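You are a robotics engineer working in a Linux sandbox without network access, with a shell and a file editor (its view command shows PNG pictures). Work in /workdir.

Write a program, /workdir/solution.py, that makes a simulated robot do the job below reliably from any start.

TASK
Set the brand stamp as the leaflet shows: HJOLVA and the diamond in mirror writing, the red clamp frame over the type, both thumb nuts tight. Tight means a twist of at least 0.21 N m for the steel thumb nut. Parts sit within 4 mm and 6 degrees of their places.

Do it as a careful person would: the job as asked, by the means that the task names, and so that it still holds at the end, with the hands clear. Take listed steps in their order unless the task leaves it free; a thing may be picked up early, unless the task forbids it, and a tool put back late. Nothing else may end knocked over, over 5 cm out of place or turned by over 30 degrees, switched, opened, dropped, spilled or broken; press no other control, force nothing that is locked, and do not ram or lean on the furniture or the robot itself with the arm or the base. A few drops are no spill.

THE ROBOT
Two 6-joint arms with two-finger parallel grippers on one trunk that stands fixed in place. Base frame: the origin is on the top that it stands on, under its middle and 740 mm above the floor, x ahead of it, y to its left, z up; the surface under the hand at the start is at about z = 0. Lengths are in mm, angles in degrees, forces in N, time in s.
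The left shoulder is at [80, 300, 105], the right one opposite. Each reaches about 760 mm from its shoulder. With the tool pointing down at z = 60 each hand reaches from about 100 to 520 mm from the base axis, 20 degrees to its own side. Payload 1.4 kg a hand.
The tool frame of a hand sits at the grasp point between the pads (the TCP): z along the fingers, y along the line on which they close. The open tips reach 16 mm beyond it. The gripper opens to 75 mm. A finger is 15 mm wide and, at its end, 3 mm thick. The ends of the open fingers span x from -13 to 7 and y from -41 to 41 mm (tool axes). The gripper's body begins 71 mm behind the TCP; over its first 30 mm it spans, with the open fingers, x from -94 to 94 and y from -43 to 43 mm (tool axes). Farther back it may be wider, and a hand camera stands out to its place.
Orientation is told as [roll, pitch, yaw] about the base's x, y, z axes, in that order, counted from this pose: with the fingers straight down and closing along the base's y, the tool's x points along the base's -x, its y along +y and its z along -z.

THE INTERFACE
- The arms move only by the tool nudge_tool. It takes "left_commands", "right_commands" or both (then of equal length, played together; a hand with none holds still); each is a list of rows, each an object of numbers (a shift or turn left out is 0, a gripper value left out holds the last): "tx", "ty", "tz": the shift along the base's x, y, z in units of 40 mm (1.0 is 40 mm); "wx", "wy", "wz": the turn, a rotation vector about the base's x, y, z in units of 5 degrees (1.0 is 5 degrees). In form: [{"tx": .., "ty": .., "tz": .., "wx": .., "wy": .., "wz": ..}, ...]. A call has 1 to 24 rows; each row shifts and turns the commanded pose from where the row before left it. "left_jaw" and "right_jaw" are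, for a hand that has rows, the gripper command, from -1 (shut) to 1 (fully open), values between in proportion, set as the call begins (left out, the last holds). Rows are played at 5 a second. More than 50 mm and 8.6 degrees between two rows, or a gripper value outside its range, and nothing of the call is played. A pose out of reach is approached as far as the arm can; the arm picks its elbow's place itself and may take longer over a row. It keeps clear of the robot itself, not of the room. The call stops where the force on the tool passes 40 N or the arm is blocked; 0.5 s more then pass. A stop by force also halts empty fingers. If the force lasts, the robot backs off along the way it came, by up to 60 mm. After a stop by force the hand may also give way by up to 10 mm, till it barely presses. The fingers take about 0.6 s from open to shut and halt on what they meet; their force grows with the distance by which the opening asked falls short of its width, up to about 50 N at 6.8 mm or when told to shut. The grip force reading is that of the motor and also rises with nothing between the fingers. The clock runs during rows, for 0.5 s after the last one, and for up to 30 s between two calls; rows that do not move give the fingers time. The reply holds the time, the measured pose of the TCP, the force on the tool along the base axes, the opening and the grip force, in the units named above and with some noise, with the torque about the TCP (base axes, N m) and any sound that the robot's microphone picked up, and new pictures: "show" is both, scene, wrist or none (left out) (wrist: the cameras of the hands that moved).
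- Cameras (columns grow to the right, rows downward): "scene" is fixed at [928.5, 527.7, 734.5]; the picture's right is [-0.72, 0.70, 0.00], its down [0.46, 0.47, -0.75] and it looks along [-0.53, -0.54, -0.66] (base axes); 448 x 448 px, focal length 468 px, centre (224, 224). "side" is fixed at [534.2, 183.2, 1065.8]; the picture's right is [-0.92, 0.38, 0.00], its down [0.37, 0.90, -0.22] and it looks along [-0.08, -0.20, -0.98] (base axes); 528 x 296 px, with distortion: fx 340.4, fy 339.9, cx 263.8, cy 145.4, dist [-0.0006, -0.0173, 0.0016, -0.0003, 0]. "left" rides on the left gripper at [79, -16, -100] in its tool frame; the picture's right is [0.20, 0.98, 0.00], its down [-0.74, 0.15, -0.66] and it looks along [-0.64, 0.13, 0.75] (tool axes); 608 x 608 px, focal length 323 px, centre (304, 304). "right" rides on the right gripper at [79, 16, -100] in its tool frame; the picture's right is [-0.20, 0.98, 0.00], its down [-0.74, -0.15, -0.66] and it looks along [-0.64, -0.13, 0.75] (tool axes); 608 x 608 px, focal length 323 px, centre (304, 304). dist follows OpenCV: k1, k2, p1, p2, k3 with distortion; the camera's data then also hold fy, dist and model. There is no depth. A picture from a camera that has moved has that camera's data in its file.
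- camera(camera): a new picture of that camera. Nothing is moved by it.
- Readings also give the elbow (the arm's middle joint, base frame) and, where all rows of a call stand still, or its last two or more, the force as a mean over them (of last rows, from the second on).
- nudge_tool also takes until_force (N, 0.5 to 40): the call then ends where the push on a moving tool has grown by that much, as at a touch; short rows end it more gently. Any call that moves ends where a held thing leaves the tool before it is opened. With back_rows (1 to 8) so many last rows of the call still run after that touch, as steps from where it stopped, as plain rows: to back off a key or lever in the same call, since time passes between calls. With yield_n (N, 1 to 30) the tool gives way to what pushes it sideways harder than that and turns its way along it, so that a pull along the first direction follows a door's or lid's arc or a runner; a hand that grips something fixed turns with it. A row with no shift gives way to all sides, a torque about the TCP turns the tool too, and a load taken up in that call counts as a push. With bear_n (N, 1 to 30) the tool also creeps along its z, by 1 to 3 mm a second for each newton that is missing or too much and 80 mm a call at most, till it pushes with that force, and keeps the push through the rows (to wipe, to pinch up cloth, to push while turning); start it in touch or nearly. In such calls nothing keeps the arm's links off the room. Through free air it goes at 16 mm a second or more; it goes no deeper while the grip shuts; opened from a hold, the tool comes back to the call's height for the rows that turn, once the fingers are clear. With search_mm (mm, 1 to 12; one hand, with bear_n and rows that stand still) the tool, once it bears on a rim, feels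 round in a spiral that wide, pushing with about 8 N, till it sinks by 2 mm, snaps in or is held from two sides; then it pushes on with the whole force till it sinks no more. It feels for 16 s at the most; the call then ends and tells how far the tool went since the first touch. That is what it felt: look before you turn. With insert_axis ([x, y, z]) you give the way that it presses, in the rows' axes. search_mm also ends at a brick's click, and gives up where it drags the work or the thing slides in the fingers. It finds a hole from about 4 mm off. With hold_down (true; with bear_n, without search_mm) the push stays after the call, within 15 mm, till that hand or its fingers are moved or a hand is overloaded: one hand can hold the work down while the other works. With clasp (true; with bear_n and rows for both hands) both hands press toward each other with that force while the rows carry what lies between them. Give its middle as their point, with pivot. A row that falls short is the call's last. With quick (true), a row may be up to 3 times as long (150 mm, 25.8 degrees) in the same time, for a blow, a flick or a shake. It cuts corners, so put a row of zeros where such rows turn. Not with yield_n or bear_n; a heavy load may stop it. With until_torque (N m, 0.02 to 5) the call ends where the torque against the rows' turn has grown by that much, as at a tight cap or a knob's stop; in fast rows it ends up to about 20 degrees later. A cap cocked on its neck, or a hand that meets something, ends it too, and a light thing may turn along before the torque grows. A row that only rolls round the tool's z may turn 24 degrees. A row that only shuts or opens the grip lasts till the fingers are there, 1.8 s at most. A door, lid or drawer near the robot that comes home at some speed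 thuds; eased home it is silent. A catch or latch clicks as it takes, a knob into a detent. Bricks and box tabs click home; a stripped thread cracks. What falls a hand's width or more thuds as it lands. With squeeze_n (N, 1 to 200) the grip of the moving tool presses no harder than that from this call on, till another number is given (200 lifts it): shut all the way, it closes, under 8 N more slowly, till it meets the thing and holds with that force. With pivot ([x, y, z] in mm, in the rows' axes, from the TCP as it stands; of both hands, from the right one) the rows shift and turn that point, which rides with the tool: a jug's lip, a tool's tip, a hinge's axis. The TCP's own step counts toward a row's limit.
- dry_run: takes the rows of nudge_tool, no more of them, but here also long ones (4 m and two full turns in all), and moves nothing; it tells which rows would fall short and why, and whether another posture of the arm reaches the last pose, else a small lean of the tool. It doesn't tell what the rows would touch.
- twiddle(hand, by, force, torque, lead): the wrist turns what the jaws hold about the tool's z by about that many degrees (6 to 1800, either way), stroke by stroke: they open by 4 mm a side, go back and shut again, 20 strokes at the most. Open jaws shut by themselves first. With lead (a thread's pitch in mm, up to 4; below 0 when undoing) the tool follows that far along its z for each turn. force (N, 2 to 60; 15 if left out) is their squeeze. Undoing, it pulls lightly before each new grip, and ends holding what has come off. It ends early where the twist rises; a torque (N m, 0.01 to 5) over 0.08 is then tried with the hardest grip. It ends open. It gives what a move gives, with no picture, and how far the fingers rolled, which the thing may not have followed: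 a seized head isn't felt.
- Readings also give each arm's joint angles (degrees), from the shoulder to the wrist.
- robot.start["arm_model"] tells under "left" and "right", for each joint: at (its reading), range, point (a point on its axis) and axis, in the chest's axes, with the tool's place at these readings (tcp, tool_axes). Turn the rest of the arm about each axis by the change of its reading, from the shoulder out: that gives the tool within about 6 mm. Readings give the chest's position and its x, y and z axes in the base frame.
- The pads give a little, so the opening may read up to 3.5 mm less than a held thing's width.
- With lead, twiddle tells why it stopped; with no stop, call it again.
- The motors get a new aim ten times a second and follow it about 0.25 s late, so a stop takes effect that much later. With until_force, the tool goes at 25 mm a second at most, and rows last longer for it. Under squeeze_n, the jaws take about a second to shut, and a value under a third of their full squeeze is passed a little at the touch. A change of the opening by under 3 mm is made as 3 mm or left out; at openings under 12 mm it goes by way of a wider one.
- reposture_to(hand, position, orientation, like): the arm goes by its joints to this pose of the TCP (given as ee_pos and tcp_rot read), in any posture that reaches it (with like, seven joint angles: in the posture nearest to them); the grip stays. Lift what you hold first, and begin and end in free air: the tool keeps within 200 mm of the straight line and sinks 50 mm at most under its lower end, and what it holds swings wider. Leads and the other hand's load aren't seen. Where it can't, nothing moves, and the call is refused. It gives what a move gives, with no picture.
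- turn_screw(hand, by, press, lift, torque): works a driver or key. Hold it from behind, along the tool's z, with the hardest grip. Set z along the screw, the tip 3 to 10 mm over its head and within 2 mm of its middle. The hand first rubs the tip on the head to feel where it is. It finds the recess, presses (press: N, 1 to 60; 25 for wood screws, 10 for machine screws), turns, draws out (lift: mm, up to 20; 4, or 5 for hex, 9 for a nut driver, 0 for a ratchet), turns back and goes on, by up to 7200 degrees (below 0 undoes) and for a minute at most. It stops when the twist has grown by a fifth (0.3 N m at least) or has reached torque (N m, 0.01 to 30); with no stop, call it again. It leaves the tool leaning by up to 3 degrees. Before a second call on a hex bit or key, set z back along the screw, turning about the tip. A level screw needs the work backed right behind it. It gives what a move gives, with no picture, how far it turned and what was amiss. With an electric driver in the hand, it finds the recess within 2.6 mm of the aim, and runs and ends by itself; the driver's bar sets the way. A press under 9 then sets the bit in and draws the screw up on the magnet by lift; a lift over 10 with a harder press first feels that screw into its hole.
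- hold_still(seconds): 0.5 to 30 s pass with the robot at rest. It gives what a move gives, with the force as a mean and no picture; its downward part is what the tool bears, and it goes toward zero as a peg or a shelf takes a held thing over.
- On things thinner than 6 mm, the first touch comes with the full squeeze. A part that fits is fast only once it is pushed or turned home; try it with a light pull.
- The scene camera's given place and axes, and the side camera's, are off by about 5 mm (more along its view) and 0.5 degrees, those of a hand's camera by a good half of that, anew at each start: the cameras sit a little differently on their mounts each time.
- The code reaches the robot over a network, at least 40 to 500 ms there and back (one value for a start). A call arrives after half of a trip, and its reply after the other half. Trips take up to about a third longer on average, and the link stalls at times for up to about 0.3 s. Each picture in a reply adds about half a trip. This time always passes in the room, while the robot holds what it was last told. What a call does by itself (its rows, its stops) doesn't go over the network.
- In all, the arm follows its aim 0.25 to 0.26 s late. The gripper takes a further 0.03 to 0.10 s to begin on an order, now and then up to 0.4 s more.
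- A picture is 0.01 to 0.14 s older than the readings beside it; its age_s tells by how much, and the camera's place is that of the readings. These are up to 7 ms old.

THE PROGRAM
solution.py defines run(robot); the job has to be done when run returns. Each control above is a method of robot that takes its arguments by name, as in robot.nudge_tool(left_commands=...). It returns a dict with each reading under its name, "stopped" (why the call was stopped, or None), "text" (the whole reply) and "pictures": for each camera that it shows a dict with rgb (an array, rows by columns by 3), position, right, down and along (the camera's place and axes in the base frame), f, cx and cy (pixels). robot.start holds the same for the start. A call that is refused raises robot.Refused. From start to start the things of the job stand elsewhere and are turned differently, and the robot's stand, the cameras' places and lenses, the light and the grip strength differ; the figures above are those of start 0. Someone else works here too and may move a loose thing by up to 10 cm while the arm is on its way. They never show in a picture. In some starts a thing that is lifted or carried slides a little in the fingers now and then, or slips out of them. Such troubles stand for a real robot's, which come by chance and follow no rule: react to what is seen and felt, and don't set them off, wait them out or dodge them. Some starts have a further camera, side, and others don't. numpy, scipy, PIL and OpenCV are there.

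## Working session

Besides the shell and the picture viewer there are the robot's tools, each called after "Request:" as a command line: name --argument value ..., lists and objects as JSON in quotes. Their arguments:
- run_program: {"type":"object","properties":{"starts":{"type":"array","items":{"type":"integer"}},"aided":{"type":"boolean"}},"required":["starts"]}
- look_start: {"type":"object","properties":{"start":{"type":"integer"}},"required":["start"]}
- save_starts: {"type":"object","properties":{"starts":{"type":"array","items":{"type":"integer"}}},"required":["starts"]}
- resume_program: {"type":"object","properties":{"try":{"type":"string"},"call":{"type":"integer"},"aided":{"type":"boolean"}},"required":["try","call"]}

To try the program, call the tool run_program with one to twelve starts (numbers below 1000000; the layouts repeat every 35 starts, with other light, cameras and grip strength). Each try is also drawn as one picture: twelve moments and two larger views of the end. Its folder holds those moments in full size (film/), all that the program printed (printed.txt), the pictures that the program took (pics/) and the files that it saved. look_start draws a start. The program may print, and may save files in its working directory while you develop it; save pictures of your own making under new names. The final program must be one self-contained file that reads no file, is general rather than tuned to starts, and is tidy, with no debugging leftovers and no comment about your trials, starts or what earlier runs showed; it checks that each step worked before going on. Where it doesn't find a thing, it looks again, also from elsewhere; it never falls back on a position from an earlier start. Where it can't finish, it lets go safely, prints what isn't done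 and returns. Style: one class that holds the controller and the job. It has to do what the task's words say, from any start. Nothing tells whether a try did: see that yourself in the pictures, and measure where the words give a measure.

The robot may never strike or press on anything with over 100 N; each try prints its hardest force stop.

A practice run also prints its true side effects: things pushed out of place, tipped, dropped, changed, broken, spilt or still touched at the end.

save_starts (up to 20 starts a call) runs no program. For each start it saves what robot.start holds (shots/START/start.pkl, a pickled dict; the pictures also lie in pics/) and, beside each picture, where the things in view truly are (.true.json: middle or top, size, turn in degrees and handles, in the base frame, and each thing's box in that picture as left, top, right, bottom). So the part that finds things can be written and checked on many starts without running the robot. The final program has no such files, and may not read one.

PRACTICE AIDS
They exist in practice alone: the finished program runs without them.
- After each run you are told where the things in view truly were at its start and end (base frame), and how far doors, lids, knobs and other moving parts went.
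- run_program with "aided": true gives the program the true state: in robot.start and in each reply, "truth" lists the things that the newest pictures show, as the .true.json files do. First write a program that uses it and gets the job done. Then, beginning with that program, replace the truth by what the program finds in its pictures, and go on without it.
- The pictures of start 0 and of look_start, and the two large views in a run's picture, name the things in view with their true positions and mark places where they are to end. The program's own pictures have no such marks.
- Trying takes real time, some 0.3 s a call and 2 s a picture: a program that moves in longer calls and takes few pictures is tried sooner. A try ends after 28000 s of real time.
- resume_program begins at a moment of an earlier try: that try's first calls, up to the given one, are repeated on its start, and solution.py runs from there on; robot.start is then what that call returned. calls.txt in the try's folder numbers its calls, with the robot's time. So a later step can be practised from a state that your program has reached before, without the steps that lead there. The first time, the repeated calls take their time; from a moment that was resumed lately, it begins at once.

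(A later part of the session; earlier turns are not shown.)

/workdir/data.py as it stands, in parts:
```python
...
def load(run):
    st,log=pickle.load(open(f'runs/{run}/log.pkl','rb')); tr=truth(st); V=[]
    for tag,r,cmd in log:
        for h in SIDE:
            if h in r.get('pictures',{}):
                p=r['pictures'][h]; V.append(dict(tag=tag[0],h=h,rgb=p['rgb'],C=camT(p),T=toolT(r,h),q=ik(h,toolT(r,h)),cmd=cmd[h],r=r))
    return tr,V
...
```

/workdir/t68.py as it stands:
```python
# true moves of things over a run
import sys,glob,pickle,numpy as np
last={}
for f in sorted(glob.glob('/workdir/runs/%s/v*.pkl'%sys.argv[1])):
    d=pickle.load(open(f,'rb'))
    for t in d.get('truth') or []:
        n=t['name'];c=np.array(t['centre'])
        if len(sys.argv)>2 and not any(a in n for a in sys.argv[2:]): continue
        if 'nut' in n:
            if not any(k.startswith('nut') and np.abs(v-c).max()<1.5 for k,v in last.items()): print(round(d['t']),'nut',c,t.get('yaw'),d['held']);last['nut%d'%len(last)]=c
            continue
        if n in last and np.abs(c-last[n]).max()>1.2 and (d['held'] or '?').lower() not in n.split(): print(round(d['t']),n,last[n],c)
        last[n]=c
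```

```bash
cd /workdir && cat src/a_math.py src/b_arm.py src/g_dbg.py x3.py
```

```text
from collections import namedtuple
from contextlib import suppress
from functools import partial

import cv2
import numpy as np
from scipy.spatial.transform import Rotation


# ---------------------------------------------------------------- poses (4 x 4, mm and degrees)
def norm(v):
    return np.linalg.norm(v, axis=-1)


def unit(v):
    return v / np.maximum(norm(v), 1e-9)[..., None]


def pose_of(rotation, position):
    rotation, position = np.asarray(rotation, float), np.asarray(position, float)
    pose = np.zeros(np.broadcast_shapes(rotation.shape[:-2], position.shape[:-1]) + (4, 4))
    pose[..., :3, :3], pose[..., :3, 3], pose[..., 3, 3] = rotation, position, 1
    return pose


def shift(x=0., y=0., z=0.):
    return pose_of(np.eye(3), np.stack(np.broadcast_arrays(x, y, z), -1))


def turn(axis, degrees):
    """A turn about the x (0), y (1) or z (2) axis."""
    angle = np.radians(np.asarray(degrees, float))
    pose, j, k = np.zeros(angle.shape + (4, 4)), (axis + 1) % 3, (axis + 2) % 3
    pose[..., axis, axis] = pose[..., 3, 3] = 1
    pose[..., j, j] = pose[..., k, k] = np.cos(angle)
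    pose[..., k, j], pose[..., j, k] = np.sin(angle), -np.sin(angle)
    return pose


def planar(x, y, yaw):
    return shift(x, y) @ turn(2, yaw)


def yaw_of(pose):
    return np.degrees(np.arctan2(pose[..., 1, 0], pose[..., 0, 0]))


def inv(pose):
    back = np.swapaxes(pose[..., :3, :3], -1, -2)
    return pose_of(back, -(back @ pose[..., :3, 3:])[..., 0])


def app(pose, points):
    place = pose[..., None, :3, 3] if pose.ndim > 2 else pose[:3, 3]
    return np.asarray(points, float) @ np.swapaxes(pose[..., :3, :3], -1, -2) + place


def twist(step):
    """The pose of a shift and a rotation vector."""
    step = np.asarray(step, float)
    return pose_of(Rotation.from_rotvec(step[..., 3:], degrees=True).as_matrix(), step[..., :3])


def untwist(pose):
    return np.concatenate([pose[..., :3, 3], Rotation.from_matrix(pose[..., :3, :3]).as_rotvec(degrees=True)], -1)


def between(a, b, count):
    """Evenly spaced poses on the straight way from a to b, without a."""
    return a @ twist(np.linspace(0, 1, count + 1)[1:, None] * untwist(inv(a) @ b))


def grid(*axes):
    return np.stack(np.meshgrid(*axes, indexing="ij"), -1).reshape(-1, len(axes)).astype(float)


# ---------------------------------------------------------------- the arms
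SIDE = {"left": 1, "right": -1}
FEET = np.array([(60, 300), (60, -300)])
DOWN = turn(1, 180)
TOOL = shift(166.4, 0, -44) @ turn(1, 90)
MOUNT = {"left": twist([78.8, -16.2, -99.8, -34.357, -27.962, 74.714]),
         "right": twist([78.8, 16.2, -99.8, -29.513, -36.254, 96.824])}
LOW, HIGH = np.array([-115., -35, 4, -88, -88, -118]), np.array([115., 112, 160, 88, 88, 118])
AXES = 2, 1, 1, 1, 2, 0
LINK_MASS = 1.24, .85, .46, .35, .6
LINK_CENTRE = (0, 0, 132), (120, 0, 50), (55, 0, 25), (0, 0, 0), (70, 0, -10)
STIFFNESS = np.radians([80, 80, 80, 10, 10, 10])          # N m a degree
FRICTION = np.array([.36, .3, 1.1, .82, .87, .73])        # degrees by which a joint trails its aim
FRICTION_BY_LOAD = np.array([0, .12, 0, 0, 0, 0])
DROOP = np.array([0, .025, .03, .2, 1, 0])                # degrees a N m that the readings show
BEND = np.array([0, .04, .04, .42, 1.22, .19])            # degrees a N m that they do not show
PLAY = np.array([.18, .06, .02, .04, .06, .08])

# An arm's calibration: joint zeros (6), shift (3) and tilt (2) of its foot, shift (3) and turn (3) of its camera.
CALIBRATION = np.array([0, .35, 0, 0, 0, 0, 0, 0, 0, 0, -.9, 0, 0, 0, 0, 0, 0])
CALIBRATION_SD = np.array([.5, .5, .4, 2, 1.5, 3.5, 12, 12, 6, .35, .4, 2.2, 2.2, 3.5, .2, .2, .2])


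def links(side, q):
    q = np.asarray(q, float)
    frames = [shift(60, 300 * SIDE[side], 105) @ turn(2, q[..., 0])]
    for j, offset in enumerate([(20, 0, 0), (0, 0, 264), (245, 0, 60), (74, 0, 0), (0, 0, 0)], 1):
        frames.append(frames[-1] @ shift(*offset) @ turn(AXES[j], q[..., j] - 90 * (j == 2)))
    return frames


def forward(side, q):
    return links(side, q)[-1] @ TOOL


def inverse(side, pose):
    """Joint angles for a tool pose as the motors read it; NaN out of reach."""
    wrist = pose @ inv(TOOL)
    x, y, z = np.moveaxis(wrist[..., :3, 3] - [60, 300 * SIDE[side], 105], -1, 0)
    q0 = np.degrees(np.arctan2(y, x))
    m = turn(2, -q0) @ wrist
    pitch = np.arctan2(-m[..., 2, 0], m[..., 0, 0])
    out, up = np.hypot(x, y) - 20 - 74 * np.cos(pitch), z + 74 * np.sin(pitch)
    d, upper, fore = np.hypot(out, up), 264, np.hypot(245, 60)
    with np.errstate(invalid="ignore"):
        q1 = np.degrees(np.arctan2(out, up) - np.arccos((d * d + upper ** 2 - fore ** 2) / (2 * d * upper)))
        q2 = np.degrees(np.arccos((d * d - upper ** 2 - fore ** 2) / (2 * upper * fore)) + np.arctan2(60, 245))
    return np.stack([q0, q1, q2, np.degrees(pitch) - q1 - q2 + 90, np.degrees(np.arcsin(np.clip(m[..., 1, 0], -1, 1))),
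                     np.degrees(np.arctan2(-m[..., 1, 2], m[..., 1, 1]))], -1)


def leeway(q):
    """Degrees left to the nearest joint limit or to the stretched elbow."""
    room = np.minimum(np.minimum(q - LOW, HIGH - q).min(-1), (q[..., 2] - 22) / 2)
    return np.nan_to_num(room, nan=-99)


def remoteness(points):
    """How far points lie from the nearer arm's foot."""
    return norm(points[..., None, :2] - FEET).min(-1)


def awkwardness(points):
    """By how much points lie too far from the nearer arm, or too near to it, for an easy grip."""
    return np.maximum(np.abs(remoteness(points) - 355) - 185, 0)


def torques(frames, point, force, joints=6):
    """What a force at a point does to the first joints, in N m."""
    return np.stack([(np.cross(point - f[..., :3, 3], force) * f[..., :3, AXES[j]]).sum(-1) / 1000 * (j < joints)
                     for j, f in enumerate(frames)], -1)


def own_weight(side, q):
    frames = links(side, q)
    return sum(torques(frames, (frames[k] @ shift(*centre))[..., :3, 3], [0, 0, -9.81 * mass], k + 1)
               for k, (mass, centre) in enumerate(zip(LINK_MASS, LINK_CENTRE), 1))


def aim_for_force(side, q, force):
    """How far the aim has to lie beyond the joints for the tool to push with this force."""
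    frames = links(side, q)
    return torques(frames, (frames[-1] @ TOOL)[..., :3, 3], force) / STIFFNESS


def rows_through(tools):
    """The robot's command rows that lead from the first pose through the others."""
    steps = np.c_[np.diff(tools[:, :3, 3], axis=0) / 40, untwist(tools[1:] @ inv(tools[:-1]))[:, 3:] / 5]
    return [dict(zip(("tx", "ty", "tz", "wx", "wy", "wz"), step)) for step in steps.tolist()]


def foot_error(side, calibration):
    foot = shift(60, 300 * SIDE[side])
    return foot @ twist(np.r_[calibration[6:11], 0]) @ inv(foot)


def true_tool(side, q, calibration):
    return foot_error(side, calibration) @ forward(side, q + calibration[:6])


def true_mount(side, calibration):
    return MOUNT[side] @ twist(calibration[11:])


import pickle
np.set_printoptions(precision=1,suppress=True,linewidth=170)
_log=open('log.txt','w',buffering=1)
def _say(self,*a): print('%4.0f'%self.reply['t'],*a,file=_log)
Typesetter.say=_say
def _keep(self):
    self.n=getattr(self,'n',0)+1;v=self.view
    for t in self.reply.get('truth',[]): self.__dict__.setdefault('tr',{})[t['name']+(str([round(c/40) for c in t['centre'][:2]]) if 'nut' in t['name'] else '')]=t
    pickle.dump(dict(t=self.reply['t'],side=v.side,joints=v.joints,free=np.packbits(v.free),cal=self.calibration,held=self.held,in_hand=self.in_hand,seated=self.seated,poses={n:self.pose(n) for n in self.spot},leaflet=self.leaflet,truth=self.reply.get('truth'),width=self.opening(v.side)),open('v%03d.pkl'%self.n,'wb'))
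Typesetter.keep=_keep
def _audit(self):
    self.say('MAP',{n:self.spots[i].round(1).tolist() for n,i in self.spot.items()})
    for s in SIDE: self.say('CAL',s,self.calibration[s].round(2).tolist())
    self.say('SD',np.sqrt(np.diag(self.covariance))[:34].round(2).tolist())
Typesetter.audit=_audit
class _Rec:
    def __init__(s,r,j): s._r=r;s._j=j;s.n=0;s.Refused=r.Refused;s.start=r.start
    def __getattr__(s,k):
        def call(**kw):
            s.n+=1;r=getattr(s._r,k)(**kw)
            for l in r['text'].splitlines():
                if any(w in l.lower() for w in ('sound','heard','microphone','thud','click','crack')): print('%4.0f'%r.get('t',0),'SOUND',l[:150],file=_log)
            return r
        return call
_init=Typesetter.__init__
def _init2(self,robot): _init(self,_Rec(robot,self))
Typesetter.__init__=_init2
def _checkpoint(self,name):
    self.say('CHECKPOINT',self.robot.n,name)
    pickle.dump({k:([tuple(s) for s in v] if k=='sightings' else v) for k,v in self.__dict__.items() if k not in('robot','reply','view','tr')},open('c%04d.pkl'%self.robot.n,'wb'))
Typesetter.checkpoint=_checkpoint
_play=Typesetter.play;_jl=open('joints.txt','w',buffering=1)
def _play2(self,side,aims,opening=None,show='none',**o):
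    import sys
    _play(self,side,aims,opening,show,**o)
    print(repr((sys._getframe(1).f_code.co_name,sys._getframe(2).f_code.co_name,round(self.reply['t'],1),side,len(aims),self.held,*[np.round(a,3).tolist() for a in (self.aim[side],self.reading(side),self.goal[side],self.joints(side))])),file=_jl)
Typesetter.play=_play2
# development only: the fingers let go of each listed part once, in mid-carry
DROP=set(LOOSE);_rng=np.random.default_rng(int(__import__('time').time()))
_travel=Typesetter.travel
def _travel2(self,side,goal,opening=None):
    if self.held in DROP and side==self.working:
        DROP.discard(self.held)
        w=route(side,self.goal[side],goal,self.calibration[side],self.balls(side,self.opening(side)),self.room(side))
        if w is not None:
            self.swing(side,[self.goal[side]+(w[0]-self.goal[side])*min(_rng.uniform(.1,1.4),1)])
            self.say('DROP',self.held,untwist(self.tool(side))[:3])
            q=self.goal[side]+(w[0]-self.goal[side])*.25+.01
            self.swing(side,[q],opening=min(75,self.opening(side)+14));self.wait(side,2);self.wait(side,4,opening=0)
            raise RuntimeError('dropped on purpose')
    _travel(self,side,goal,opening)
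Typesetter.travel=_travel2
```

```bash
cd /workdir && grep -n -E "DROP|TROUBLE|FIT|PLAN|astray|seat nut|STROKE|RELAY" runs/028_start45/log.txt | awk 'NR>1' | sed -n '/nut 1/,$p' | head -60 | cut -c1-200
```

```text
737:1072 PLAN nut 1 5.8 right [ -5.2  -1.9  18.9   5.2 -29.7  19.5] 0.0 52.0 True
744:1095 FIT nut 1
745:1097 DROP nut 1 [449.2 -29.8  83.4]
746:1101 TROUBLE dropped on purpose
776:1116 PLAN nut 1 4.1 left [ -2.9   2.4  18.9  -7.  -19.2 -39.6] 0.0 52.0 True
785:1140 FIT nut 1
800:1178   seat nut 1 [ 5.2 -1.5 -5.   0.6 -1.7  0.1] ray 7.4
801:1178 STROKE nut 1 19.7 ['left', 20, np.int64(416), np.int64(256)]
831:1429   seat nut 1 [ 0.5  2.1 -1.3  1.9  0.7 -0.1] ray 2.3
833:1429 PLAN nut 2 2.8 left [ -1.9   0.   18.5   0.  -10.    0. ] 0.0 52.0 True
841:1448 FIT nut 2
842:1450 DROP nut 2 [232.2 128.7  79.5]
843:1453 TROUBLE dropped on purpose
848:1460 PLAN nut 2 3.3 left [ -1.8   0.7  18.5  -1.7  -9.9 -19.9] 0.0 52.0 True
857:1477 FIT nut 2
872:1509   seat nut 2 [ 0.2 -1.  -8.2  0.8 -0.9  0.1] ray 7.0
876:1515   seat nut 2 [-0.6 -0.5 -8.   0.4 -0.6 -0. ] ray 6.3
880:1520   seat nut 2 [-0.5 -0.2 -7.9  0.9 -0.5 -0. ] ray 6.9
881:1520 TROUBLE the nut 2 does not sit right
884:1523 STROKE nut 2 21.4 ['right', 20, np.int64(512), np.int64(368)]
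889:1554 TROUBLE the fingers did not get hold of the nut 2
891:1559 STROKE nut 2 22.3 ['left', 0, np.int64(400), np.int64(224)]
919:1946 TROUBLE the nut 2 does not come tight
921:1950 STROKE nut 2 22.4 ['left', 0, np.int64(368), np.int64(192)]
948:2336 TROUBLE the nut 2 does not come tight
950:2341 STROKE nut 2 23.5 ['right', 20, np.int64(512), np.int64(368)]
983:2757 TROUBLE the nut 2 does not come tight
985:2762 STROKE nut 2 24.1 ['left', -10, np.int64(360), np.int64(184)]
1014:3144 TROUBLE the nut 2 does not come tight
1016:3149 STROKE nut 2 25.2 ['right', 20, np.int64(488), np.int64(368)]
1054:3574 TROUBLE the nut 2 does not come tight
1056:3578 STROKE nut 2 25.8 ['left', -10, np.int64(360), np.int64(184)]
1084:3960 TROUBLE the nut 2 does not come tight
1086:3965 STROKE nut 2 25.8 ['left', -10, np.int64(688), np.int64(544)]
1119:4347 TROUBLE the nut 2 does not come tight
1121:4351 STROKE nut 2 27.2 ['right', 20, np.int64(120), np.int64(8)]
1161:4814 TROUBLE the nut 2 does not come tight
1163:4819 STROKE nut 2 27.7 ['left', 20, np.int64(384), np.int64(208)]
1191:5221 TROUBLE the nut 2 does not come tight
1193:5226 STROKE nut 2 27.9 ['left', -10, np.int64(688), np.int64(544)]
1226:5616 TROUBLE the nut 2 does not come tight
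1228:5621 STROKE nut 2 28.1 ['left', -10, np.int64(656), np.int64(544)]
1268:6066 TROUBLE the nut 2 does not come tight
1270:6070 STROKE nut 2 28.7 ['left', 20, np.int64(376), np.int64(208)]
1299:6458 TROUBLE the nut 2 does not come tight
1301:6463 STROKE nut 2 29.7 ['left', 20, np.int64(352), np.int64(208)]
1334:6853 TROUBLE the nut 2 does not come tight
1336:6858 STROKE nut 2 29.9 ['right', 20, np.int64(120), np.int64(8)]
1376:7317 TROUBLE the nut 2 does not come tight
1378:7321 STROKE nut 2 30.8 ['left', -10, np.int64(296), np.int64(184)]
1418:7766 TROUBLE the nut 2 does not come tight
1420:7770 STROKE nut 2 31.1 ['left', 20, np.int64(344), np.int64(208)]
1454:8164 TROUBLE the nut 2 does not come tight
1456:8168 STROKE nut 2 32.1 ['right', 20, np.int64(456), np.int64(368)]
1504:8665 TROUBLE the nut 2 does not come tight
1506:8670 STROKE nut 2 32.5 ['left', -10, np.int64(624), np.int64(544)]
1559:9176 TROUBLE the nut 2 does not come tight
1561:9180 STROKE nut 2 33.3 ['left', 20, np.int64(344), np.int64(208)]
1595:9571 TROUBLE the nut 2 does not come tight
1597:9576 STROKE nut 2 34.1 ['left', 20, np.int64(312), np.int64(208)]
```

```bash
cd /workdir && sed -n 785,925p runs/028_start45/log.txt | cut -c1-170; python3 t68.py 028_start45 nut | tail -30
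```

```text
1140 FIT nut 1
1144 look left
1144   in hand [ 0.1  0.4 -0.5  0.4  0.6 -0. ] q 0.86 n 35 ray 0.1
1144   saw chase q 0.95 n 84 s 26 
1144   chase [-1.4  1.3  2.1] -0.08 83
1155   hover [122.6   7.5  42.1  -0.2   0.2  20.1]
1157   land  [121.7   8.1  36.3  -0.2   0.2  20. ]
1158   touch [121.6   8.1  35.9  -0.2   0.3  20. ]
1169   hover [118.9  -0.3  42.1   0.1   0.4  19.9]
1172   land  [120.1  -0.9  34.8  -0.2   0.   19.9]
1173   touch [119.9  -0.9  34.5  -0.2  -0.   19.9]
1178 look left
1178   no nut 1 q 0.88 n 69 [1.  0.7]
1178   saw chase q 0.95 n 56 s 20 
1178   chase [-0.9  0.8  1.9] -0.09 57
1178   seat nut 1 [ 5.2 -1.5 -5.   0.6 -1.7  0.1] ray 7.4
1178 STROKE nut 1 19.7 ['left', 20, np.int64(416), np.int64(256)]
1184 look left
1184   saw chase q 1.00 n 81 s 4 
1184   chase [ 0.4  0.1 -0.8] -0.04 82
1196   stroke 0 [0.16, 0.09, 0.08] [-1.1 -0.2  1.4  0.  -0.1 -0.7]
1210   stroke 1 [0.09, 0.04, 0.08] [-1.3 -0.1  0.6  0.1  0.1 -0.6]
1225   stroke 2 [0.09, 0.03, 0.09] [-0.6  0.   0.8  0.1 -0.1 -0.6]
1241   stroke 3 [0.11, 0.15, 0.08] [-0.5 -0.1  0.4 -0.2 -0.1 -0.7]
1256   stroke 4 [0.13, 0.14, 0.07] [-1.4 -0.1  0.6 -0.1 -0.2 -0.3]
1272   stroke 5 [0.1, 0.08, 0.09] [-1.2 -0.2  0.3  0.1 -0.2 -0.6]
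1288   stroke 6 [0.15, -0.06, 0.07] [-1.3 -0.   1.5  0.5 -0.3 -0.1]
1307   stroke 7 [0.05, -0.02, 0.08] [ 0.7 -0.2  3.6  0.3  0.1 -0.1]
1323   stroke 8 [0.12, 0.04, 0.07] [-1.  -0.3  0.2  0.2 -0.1 -0.3]
1340   stroke 9 [0.11, 0.11, 0.09] [-0.2 -0.   1.4 -0.1  0.1 -0.7]
1356   stroke 10 [0.09, 0.07, 0.06] [-0.8 -0.2  1.   0.2 -0.1 -0.3]
1373   stroke 11 [0.08, 0.08, 0.09] [ 0.1 -0.2  0.5 -0.1  0.2 -0.5]
1390   stroke 12 [0.18, 0.05, 0.13] [-0.9 -0.3  1.2  0.3 -0.1 -0.2]
1404   STOP the left arm was stopped: stopped in row 13 (left hand): the torque grew by the amount asked; the commanded pose is now the measured one
1404   stroke 13 [-0.09, 0.12, -0.02] [ -3.3  -2.7   0.6 -25.   -0.1 -68.9]
1415   twist 9.9 0.24 (0.06)
1417   twist 10.5 0.21 (0.06)
1418   twist 11.3 0.27 (0.06)
1419   twist 11.9 0.24 (0.06)
1420   twist 12.5 0.23 (0.06)
1421   twist 13.1 0.28 (0.06)
1423   twist 13.7 0.27 (0.06)
1424   twist 14.3 0.36 (0.06)
1429 look left
1429   saw chase q 1.00 n 45 s 5 
1429   chase [ 1.2  0.1 -0.6] 0.09 50
1429   seat nut 1 [ 0.5  2.1 -1.3  1.9  0.7 -0.1] ray 2.3
1429 CHECKPOINT 758 nut 2
1429 PLAN nut 2 2.8 left [ -1.9   0.   18.5   0.  -10.    0. ] 0.0 52.0 True
1434 look left
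1434   saw chase q 1.00 n 49 s 3 
1434   saw nut 2 q 0.94 n 54 s 3 
1440 look left
1440   saw nut 2 q 0.91 n 54 s 1 
1443   pre [-0.4 -0.7  0.3 -0.   0.1  0.4]
1444   shut 26.7
1448 FIT nut 2
1450 DROP nut 2 [232.2 128.7  79.5]
1453 TROUBLE dropped on purpose
1453 CHECKPOINT 773 nut 2
1460 look left
1460   saw chase q 0.76 n 143 s 1 
1460   saw nut 2 q 1.00 n 52 s inf [244.6 177.4   1.5   0.2  -0.4  -0. ]
1460 PLAN nut 2 3.3 left [ -1.8   0.7  18.5  -1.7  -9.9 -19.9] 0.0 52.0 True
1466 look left
1466   saw chase q 0.90 n 48 s 10 
1466   saw nut 2 q 0.94 n 54 s 7 
1470 look left
1470   no chase q 0.92 n 24 [0.3 0.9]
1470   saw nut 2 q 0.91 n 54 s 7 
1472   pre [ 1.1  0.7  1.2 -0.1  0.2  0. ]
1474   shut 26.7
1477 FIT nut 2
1482 look left
1482   in hand [ 0.3 -0.5  0.2  0.9  1.3 -0. ] q 0.91 n 46 ray 1.9
1482   no chase q 0.93 n 29 [0.3 0.9]
1482   saw chase q 0.93 n 29 s 10 
1482   chase [0.2 0.2 0.1] -0.16 44
1491   hover [-111.9    2.1   43.5    0.1   -0.   -59.8]
1493   land  [-111.4    2.5   38.8    0.2   -0.4  -59.7]
1494   touch [-111.5    2.6   38.7    0.2   -0.3  -59.5]
1500   hover [-120.6   -0.2   43.5    0.2    0.2  -60. ]
1502   land  [-120.9   -0.7   33.7   -0.2   -0.1  -60.2]
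1503   touch [-121.3   -0.5   31.1   -0.1    0.2  -60.2]
1509 look left
1509   no chase q 0.91 n 11 [0.3 0.9]
1509   chase [ 0.   0.2 -0.5] -0.07 23
1509   seat nut 2 [ 0.2 -1.  -8.2  0.8 -0.9  0.1] ray 7.0
1515 look left
1515   saw chase q 0.85 n 80 s 104 [295.7  87.3   6.1  -1.8   0.5  -9.9]
1515   chase [ 0.2 -0.   0.4] 0.05 76
1515   seat nut 2 [-0.6 -0.5 -8.   0.4 -0.6 -0. ] ray 6.3
1520 look left
1520   saw chase q 0.82 n 113 s 2 
1520   chase [-0.1 -0.9  0.5] 0.04 112
1520   seat nut 2 [-0.5 -0.2 -7.9  0.9 -0.5 -0. ] ray 6.9
1520 TROUBLE the nut 2 does not sit right
1520 CHECKPOINT 815 nut 2
1523 CHECKPOINT 817 nut 2
1523 STROKE nut 2 21.4 ['right', 20, np.int64(512), np.int64(368)]
1535 look right
1535   saw chase q 1.00 n 89 s 11 
1535   chase [-0.2 -0.1 -0.6] -0.13 89
1545   stroke 0 [0.04, 0.02, 0.05] [-0.3  0.3  1.6 -0.3  0.  -0.3]
1554 TROUBLE the fingers did not get hold of the nut 2
1554 CHECKPOINT 831 nut 2
1559 STROKE nut 2 22.3 ['left', 0, np.int64(400), np.int64(224)]
1571 look left
1571   saw chase q 0.88 n 119 s 4 
1571   chase [-0.2 -0.8  0.4] -0.01 127
1583   stroke 0 [-0.05, -0.04, 0.08] [ 1.5 -1.6  1.   0.2  0.2 -0.7]
1597   stroke 1 [-0.02, -0.08, 0.05] [ 1.2 -1.6  1.1  0.2  0.2 -0.6]
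1614   stroke 2 [-0.06, 0.05, 0.01] [ 2.2 -1.2  0.2 -0.2  0.7 -0.6]
1631   stroke 3 [-0.07, -0.05, 0.08] [ 1.  -1.3 -0.1 -0.2  0.2 -0.7]
1648   stroke 4 [-0.06, -0.07, 0.06] [ 1.5 -0.5 -0.3 -0.   0.6 -0.8]
1666   stroke 5 [-0.07, -0.05, 0.04] [ 1.3 -1.2 -0.   0.2  0.3 -0.6]
1680   stroke 6 [-0.03, -0.05, 0.05] [ 1.5 -1.1  0.8  0.2  0.1 -0.7]
1696   stroke 7 [-0.05, -0.04, 0.05] [ 1.9 -1.1  1.1  0.2  0.3 -0.9]
1711   stroke 8 [-0.02, -0.03, 0.06] [ 1.5 -0.8  1.   0.3  0.3 -0.7]
1727   stroke 9 [-0.03, -0.05, 0.03] [ 2.1 -1.   1.1  0.2  0.4 -0.5]
1743   stroke 10 [-0.04, -0.03, 0.06] [ 1.6 -1.5  0.7  0.3 -0.  -0.6]
1759   stroke 11 [-0.03, -0.05, 0.04] [ 2.1 -1.2  0.9  0.1  0.3 -0.7]
1773   stroke 12 [-0.08, -0.02, 0.07] [ 0.9 -0.9  0.9  0.1  0.3 -0.7]
1788   stroke 13 [-0.04, -0.03, 0.05] [ 1.8 -0.9 -0.4  0.5  0.3 -0.8]
1802   stroke 14 [-0.01, -0.09, 0.0] [ 1.7 -1.3  0.3  0.1 -0.  -0.6]
1818   stroke 15 [-0.02, -0.04, 0.06] [ 1.1 -0.9  0.1 -0.   0.3 -0.8]
1833   stroke 16 [-0.03, -0.01, 0.07] [ 0.8 -0.6  0.3  0.2 -0.  -0.5]
1848   stroke 17 [0.0, -0.06, 0.03] [ 1.2 -1.1  0.7  0.1 -0.  -0.6]
1862   stroke 18 [-0.02, -0.02, 0.05] [ 1.6 -0.9  0.3  0.3  0.1 -0.5]
1878   stroke 19 [-0.04, -0.03, 0.08] [ 0.9 -0.8  1.3  0.1  0.3 -0.6]
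1892   stroke 20 [-0.01, -0.06, 0.09] [ 1.4 -0.7  0.2  0.3 -0.  -0.7]
1909   stroke 21 [-0.05, -0.01, 0.06] [ 2.  -0.7  0.1  0.5  0.1 -0.7]
1923   stroke 22 [-0.02, -0.01, 0.03] [ 1.8 -1.   0.   0.3  0.1 -0.5]
1939   stroke 23 [-0.04, -0.04, 0.05] [ 1.7 -1.4  0.3  0.1  0.1 -0.5]
1946 TROUBLE the nut 2 does not come tight
1946 CHECKPOINT 980 nut 2
1950 STROKE nut 2 22.4 ['left', 0, np.int64(368), np.int64(192)]
1955 look left
1955   chase [-0.2 -0.7  1.1] 0.19 96
1966   stroke 0 [-0.04, 0.02, 0.03] [ 1.  -1.5  2.5  0.4  0.5 -0.5]
1982   stroke 1 [-0.05, 0.02, 0.03] [ 0.1 -0.9  0.4 -0.   0.2 -0.9]
2 nut [297. 187.   6.] -18.0 None
2 nut [ 461. -179.    6.] -131.0 None
1107 nut [453. -24.   6.] -113.0 None
1144 nut [422.  63.  63.] -105.0 nut 1
1178 nut [424.  62.  41.] -106.0 None
1429 nut [424.  62.  33.] -109.0 None
1460 nut [246. 179.   6.] 19.0 None
1482 nut [187. 103.  68.] -54.0 nut 2
1509 nut [187. 103.  33.] -54.0 None
```

```bash
cd /workdir && cat s.py | head -40; cat t68.py; sed -n '/FIT nut 2/,$p' runs/028_start46/log.txt | head -50 | cut -c1-150; python3 t68.py 028_start46 nut
```

```text
# s.py run t1 t2 ... : montage of the wrist pictures nearest to these times, with the believed poses drawn
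exec(open('/workdir/lib.py').read())
args=sys.argv[1:];ims=[];raw='raw' in args;args=[a for a in args if a!='raw'];sc=1.
for a in args:
    if '_start' in a: run=a;continue
    if a.startswith('x'): sc=float(a[1:]);continue
    n=view_at(run,float(a));d,v=load_view(run,n);back=inv(d['camera'])
    scene=[(SHAPE[k],back@p) for k,p in d['poses'].items()]+[(SHAPE[k],back@d['poses']['chase']@p) for k,p in d['seated'].items()]
    if d['held']: scene.append((SHAPE[d['held']],inv(d['mount'])@d['in_hand']))
    im=d['rgb'][...,::-1].copy() if raw else overlay(v,scene)
    cv2.putText(im,'%s %d'%(run,d['t']),(5,20),0,.6,(0,0,255),2);ims.append(cv2.resize(im,None,fx=sc,fy=sc,interpolation=cv2.INTER_AREA))
c=min(len(ims),int(1300/ims[0].shape[1]) or 1)
while len(ims)%c: ims.append(ims[0]*0)
cv2.imwrite('v/a.png',np.vstack([np.hstack(ims[i:i+c]) for i in range(0,len(ims),c)]))
# true moves of things over a run
import sys,glob,pickle,numpy as np
last={}
for f in sorted(glob.glob('/workdir/runs/%s/v*.pkl'%sys.argv[1])):
    d=pickle.load(open(f,'rb'))
    for t in d.get('truth') or []:
        n=t['name'];c=np.array(t['centre'])
        if len(sys.argv)>2 and not any(a in n for a in sys.argv[2:]): continue
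        if 'nut' in n:
            if not any(k.startswith('nut') and np.abs(v-c).max()<1.5 for k,v in last.items()): print(round(d['t']),'nut',c,t.get('yaw'),d['held']);last['nut%d'%len(last)]=c
            continue
        if n in last and np.abs(c-last[n]).max()>1.2 and (d['held'] or '?').lower() not in n.split(): print(round(d['t']),n,last[n],c)
        last[n]=c
1879 FIT nut 2
1882 DROP nut 2 [281.8 354.3 118.4]
1883 SOUND heard: thud
1886 TROUBLE dropped on purpose
1886 CHECKPOINT 883 nut 2
1895 look left
1895   saw nut 2 q 1.00 n 52 s inf [307.4 361.7  -2.2  -0.4   0.3  -0. ]
1895 PLAN nut 2 3.4 left [ -0.7  -3.7  18.9  14.  -16.6  79.1] 0.0 52.0 True
1901 look left
1901   saw nut 2 q 0.98 n 52 s 4 
1905 look left
1905   saw nut 2 q 0.96 n 53 s 11 
1911   pre [ 0.7 -0.5  0.2 -0.   0.3  0.3]
1913   shut 26.8
1916 FIT nut 2
1923 look left
1923   saw chase q 1.00 n 65 s 2 
1923   chase [ 0.1 -0.1 -0.7] -0.09 65
1929   hover [128.7  -1.   42.6   0.1  -0.4 179.9]
1931   land  [129.    0.5  38.1   0.2  -0.8 179.9]
1932   touch [129.4   0.4  37.7   0.7  -0.9 179.8]
1946   hover [ 119.9    0.2   41.5    0.3    0.5 -179.9]
1948   land  [ 120.7    0.    32.6    0.6    0.3 -179.8]
1950   touch [ 120.7    0.9   27.5    0.8    0.6 -179.9]
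1956 look left
1956   saw chase q 0.98 n 51 s 6 
1956   chase [ 0.6  0.7 -0.5] -0.06 51
1956   seat nut 2 [ 0.7  1.3 -6.8  0.7  0.   0.1] ray 4.0
1962 look left
1962   saw chase q 0.98 n 59 s 5 
1962   chase [-0.8 -0.3  1.4] 0.01 60
1962   seat nut 2 [ 0.8  0.3 -8.1  0.7  0.6 -0. ] ray 7.1
1968 look left
1968   saw chase q 0.94 n 69 s 24 
1968   chase [0.7 0.3 0.8] 0.08 74
1968   seat nut 2 [  1.3   1.7 -12.1  -0.3  -0.4  -0.1] ray 12.1
1968 TROUBLE the nut 2 does not sit right
1968 CHECKPOINT 929 nut 2
1970 CHECKPOINT 931 nut 2
1970 STROKE nut 2 19.8 ['left', 10, np.int64(344), np.int64(168)]
1975 look left
1975   saw chase q 1.00 n 86 s 10 
1975   chase [-0.2 -1.   1.6] -0.03 86
1982 TROUBLE the fingers did not get hold of the nut 2
1982 CHECKPOINT 938 nut 2
1987 STROKE nut 2 21.1 ['left', 10, np.int64(336), np.int64(160)]
1992 look left
1992   saw chase q 1.00 n 61 s 11 
1992   chase [-0.7 -1.   1.2] -0.09 61
2004 TROUBLE the fingers did not get hold of the nut 2
3 nut [172. 323.   6.] 74.0 None
3 nut [157.   8.   6.] 116.0 None
1470 nut [244. -14.   6.] 100.0 None
1508 nut [392. -99.  66.] 40.0 nut 1
1542 nut [393. -99.  41.] 41.0 None
1851 nut [393. -99.  33.] 37.0 None
1895 nut [308. 359.   6.] 173.0 None
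1923 nut [435. 136.  72.] 79.0 nut 2
1956 nut [431. 139.  33.] 79.0 None
2241 nut [432. 137.  33.] 83.0 None
```

```bash
cd /workdir && rm -f v/a.png; python3 s.py raw 028_start45 1434 1440 1466 1470 1509 1515 && echo ok
```

```text
ok
```

View /workdir/v/a.png

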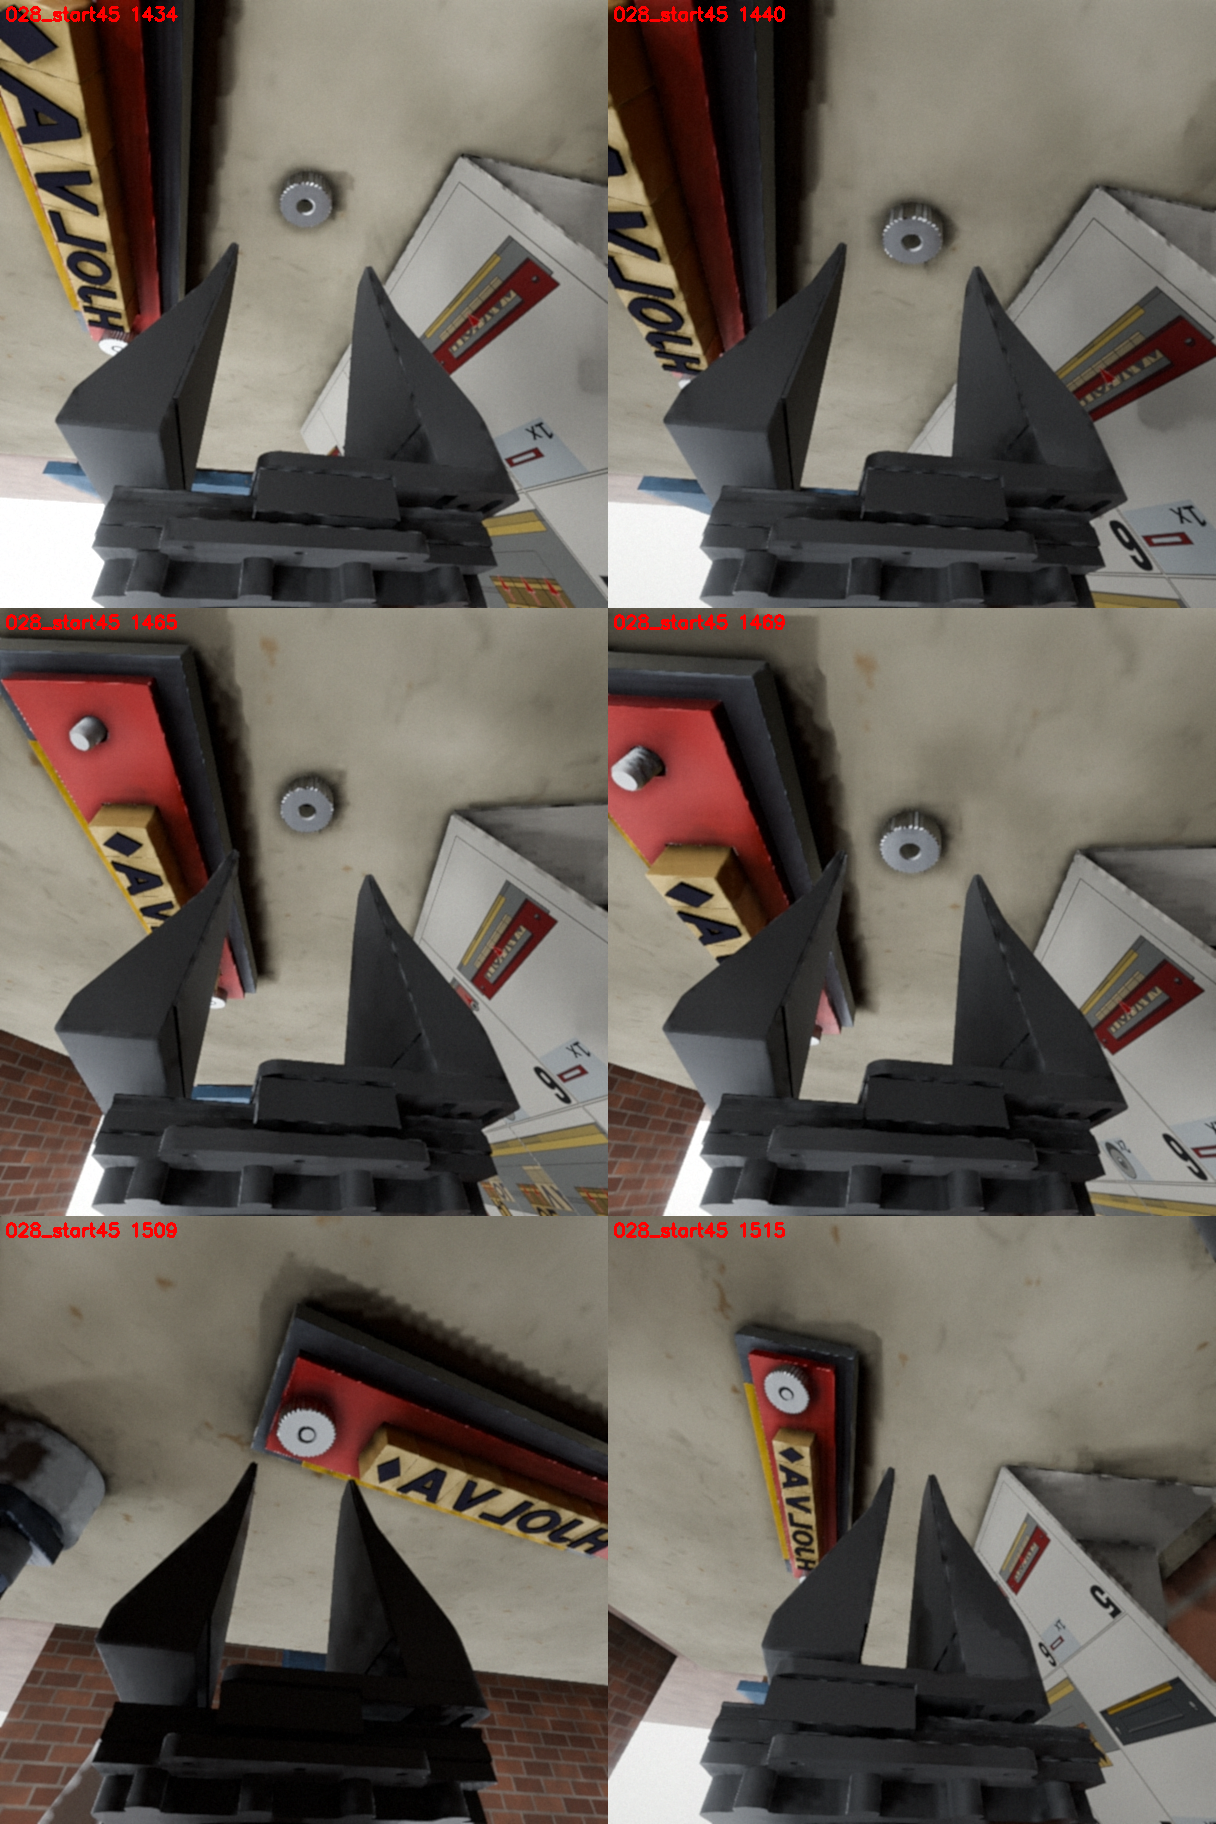

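```bash
cd /workdir && ls runs/028_start45 | grep -v -E "^(v|c)[0-9]+" ; cat runs/028_start45/printed.txt | tail -5; python3 - <<'E'
import pickle,glob
for r in ('028_start45','028_start46'):
    last=None
    for f in sorted(glob.glob('runs/%s/v*.pkl'%r)):
        d=pickle.load(open(f,'rb'))
        if d['t']>2300: break
        for t in d.get('truth') or []:
            if 'nut' in t['name']:
                k={a:b for a,b in t.items() if a not in('box',)}
                key=str(k['centre'])
                if r+key not in globals().setdefault('S',set()): S.add(r+key);print(r,round(d['t']),k)
E
```

```text
calls.txt
film
film.png
joints.txt
log.txt
pics
printed.txt
solution.py
Trying again: the nut 2 does not come tight.
Trying again: the nut 2 does not come tight.
Trying again: the nut 2 does not come tight.
Giving up: the nut 2 has failed too often.
Not done: the nut 2 is not tight.
028_start45 2 {'name': 'steel thumb nut', 'centre': [297.0, 187.0, 6.0], 'size': [28.0, 28.0, 12.0], 'yaw': -18.0, 'tilt': 0, 'foot_top_z': [0.0, 12.0]}
028_start45 2 {'name': 'steel thumb nut', 'centre': [461.0, -179.0, 6.0], 'size': [28.0, 28.0, 12.0], 'yaw': -131.0, 'tilt': 0, 'foot_top_z': [0.0, 12.0]}
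028_start45 1107 {'name': 'steel thumb nut', 'centre': [453.0, -24.0, 6.0], 'size': [28.0, 28.0, 12.0], 'yaw': -113.0, 'tilt': 0, 'foot_top_z': [0.0, 12.0]}
028_start45 1144 {'name': 'steel thumb nut', 'centre': [422.0, 63.0, 63.0], 'size': [28.0, 28.0, 12.0], 'yaw': -105.0, 'tilt': 0, 'foot_top_z': [57.0, 69.0]}
028_start45 1178 {'name': 'steel thumb nut', 'centre': [424.0, 62.0, 41.0], 'size': [28.0, 28.0, 12.0], 'yaw': -106.0, 'tilt': 0, 'foot_top_z': [35.0, 47.0]}
028_start45 1429 {'name': 'steel thumb nut', 'centre': [424.0, 62.0, 33.0], 'size': [28.0, 28.0, 12.0], 'yaw': -109.0, 'tilt': 0, 'foot_top_z': [27.0, 39.0]}
028_start45 1460 {'name': 'steel thumb nut', 'centre': [246.0, 179.0, 6.0], 'size': [28.0, 28.0, 12.0], 'yaw': 19.0, 'tilt': 180, 'foot_top_z': [0.0, 12.0]}
028_start45 1482 {'name': 'steel thumb nut', 'centre': [187.0, 103.0, 68.0], 'size': [28.0, 28.0, 12.0], 'yaw': -54.0, 'tilt': 180, 'foot_top_z': [62.0, 74.0]}
028_start45 1509 {'name': 'steel thumb nut', 'centre': [187.0, 103.0, 33.0], 'size': [28.0, 28.0, 12.0], 'yaw': -54.0, 'tilt': 180, 'foot_top_z': [27.0, 39.0]}
028_start45 1571 {'name': 'steel thumb nut', 'centre': [188.0, 103.0, 33.0], 'size': [28.0, 28.0, 12.0], 'yaw': 164.0, 'tilt': 180, 'foot_top_z': [27.0, 39.0]}
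028_start45 1955 {'name': 'steel thumb nut', 'centre': [187.0, 104.0, 33.0], 'size': [28.0, 28.0, 12.0], 'yaw': -82.0, 'tilt': 180, 'foot_top_z': [27.0, 39.0]}
028_start46 3 {'name': 'steel thumb nut', 'centre': [172.0, 323.0, 6.0], 'size': [28.0, 28.0, 12.0], 'yaw': 74.0, 'tilt': 0, 'foot_top_z': [0.0, 12.0]}
028_start46 3 {'name': 'steel thumb nut', 'centre': [157.0, 8.0, 6.0], 'size': [28.0, 28.0, 12.0], 'yaw': 116.0, 'tilt': 0, 'foot_top_z': [0.0, 12.0]}
028_start46 1470 {'name': 'steel thumb nut', 'centre': [244.0, -14.0, 6.0], 'size': [28.0, 28.0, 12.0], 'yaw': 100.0, 'tilt': 0, 'foot_top_z': [0.0, 12.0]}
028_start46 1508 {'name': 'steel thumb nut', 'centre': [392.0, -99.0, 66.0], 'size': [28.0, 28.0, 12.0], 'yaw': 40.0, 'tilt': 0, 'foot_top_z': [60.0, 73.0]}
028_start46 1542 {'name': 'steel thumb nut', 'centre': [393.0, -99.0, 41.0], 'size': [28.0, 28.0, 12.0], 'yaw': 41.0, 'tilt': 0, 'foot_top_z': [35.0, 47.0]}
028_start46 1851 {'name': 'steel thumb nut', 'centre': [393.0, -99.0, 33.0], 'size': [28.0, 28.0, 12.0], 'yaw': 37.0, 'tilt': 0, 'foot_top_z': [27.0, 39.0]}
028_start46 1895 {'name': 'steel thumb nut', 'centre': [308.0, 359.0, 6.0], 'size': [28.0, 28.0, 12.0], 'yaw': 173.0, 'tilt': 180, 'foot_top_z': [0.0, 12.0]}
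028_start46 1923 {'name': 'steel thumb nut', 'centre': [435.0, 136.0, 72.0], 'size': [28.0, 28.0, 12.0], 'yaw': 79.0, 'tilt': 179, 'foot_top_z': [66.0, 79.0]}
028_start46 1956 {'name': 'steel thumb nut', 'centre': [431.0, 139.0, 33.0], 'size': [28.0, 28.0, 12.0], 'yaw': 79.0, 'tilt': 180, 'foot_top_z': [27.0, 39.0]}
028_start46 2014 {'name': 'steel thumb nut', 'centre': [432.0, 138.0, 33.0], 'size': [28.0, 28.0, 12.0], 'yaw': 79.0, 'tilt': 180, 'foot_top_z': [27.0, 39.0]}
028_start46 2241 {'name': 'steel thumb nut', 'centre': [432.0, 137.0, 33.0], 'size': [28.0, 28.0, 12.0], 'yaw': 83.0, 'tilt': 180, 'foot_top_z': [27.0, 39.0]}
```

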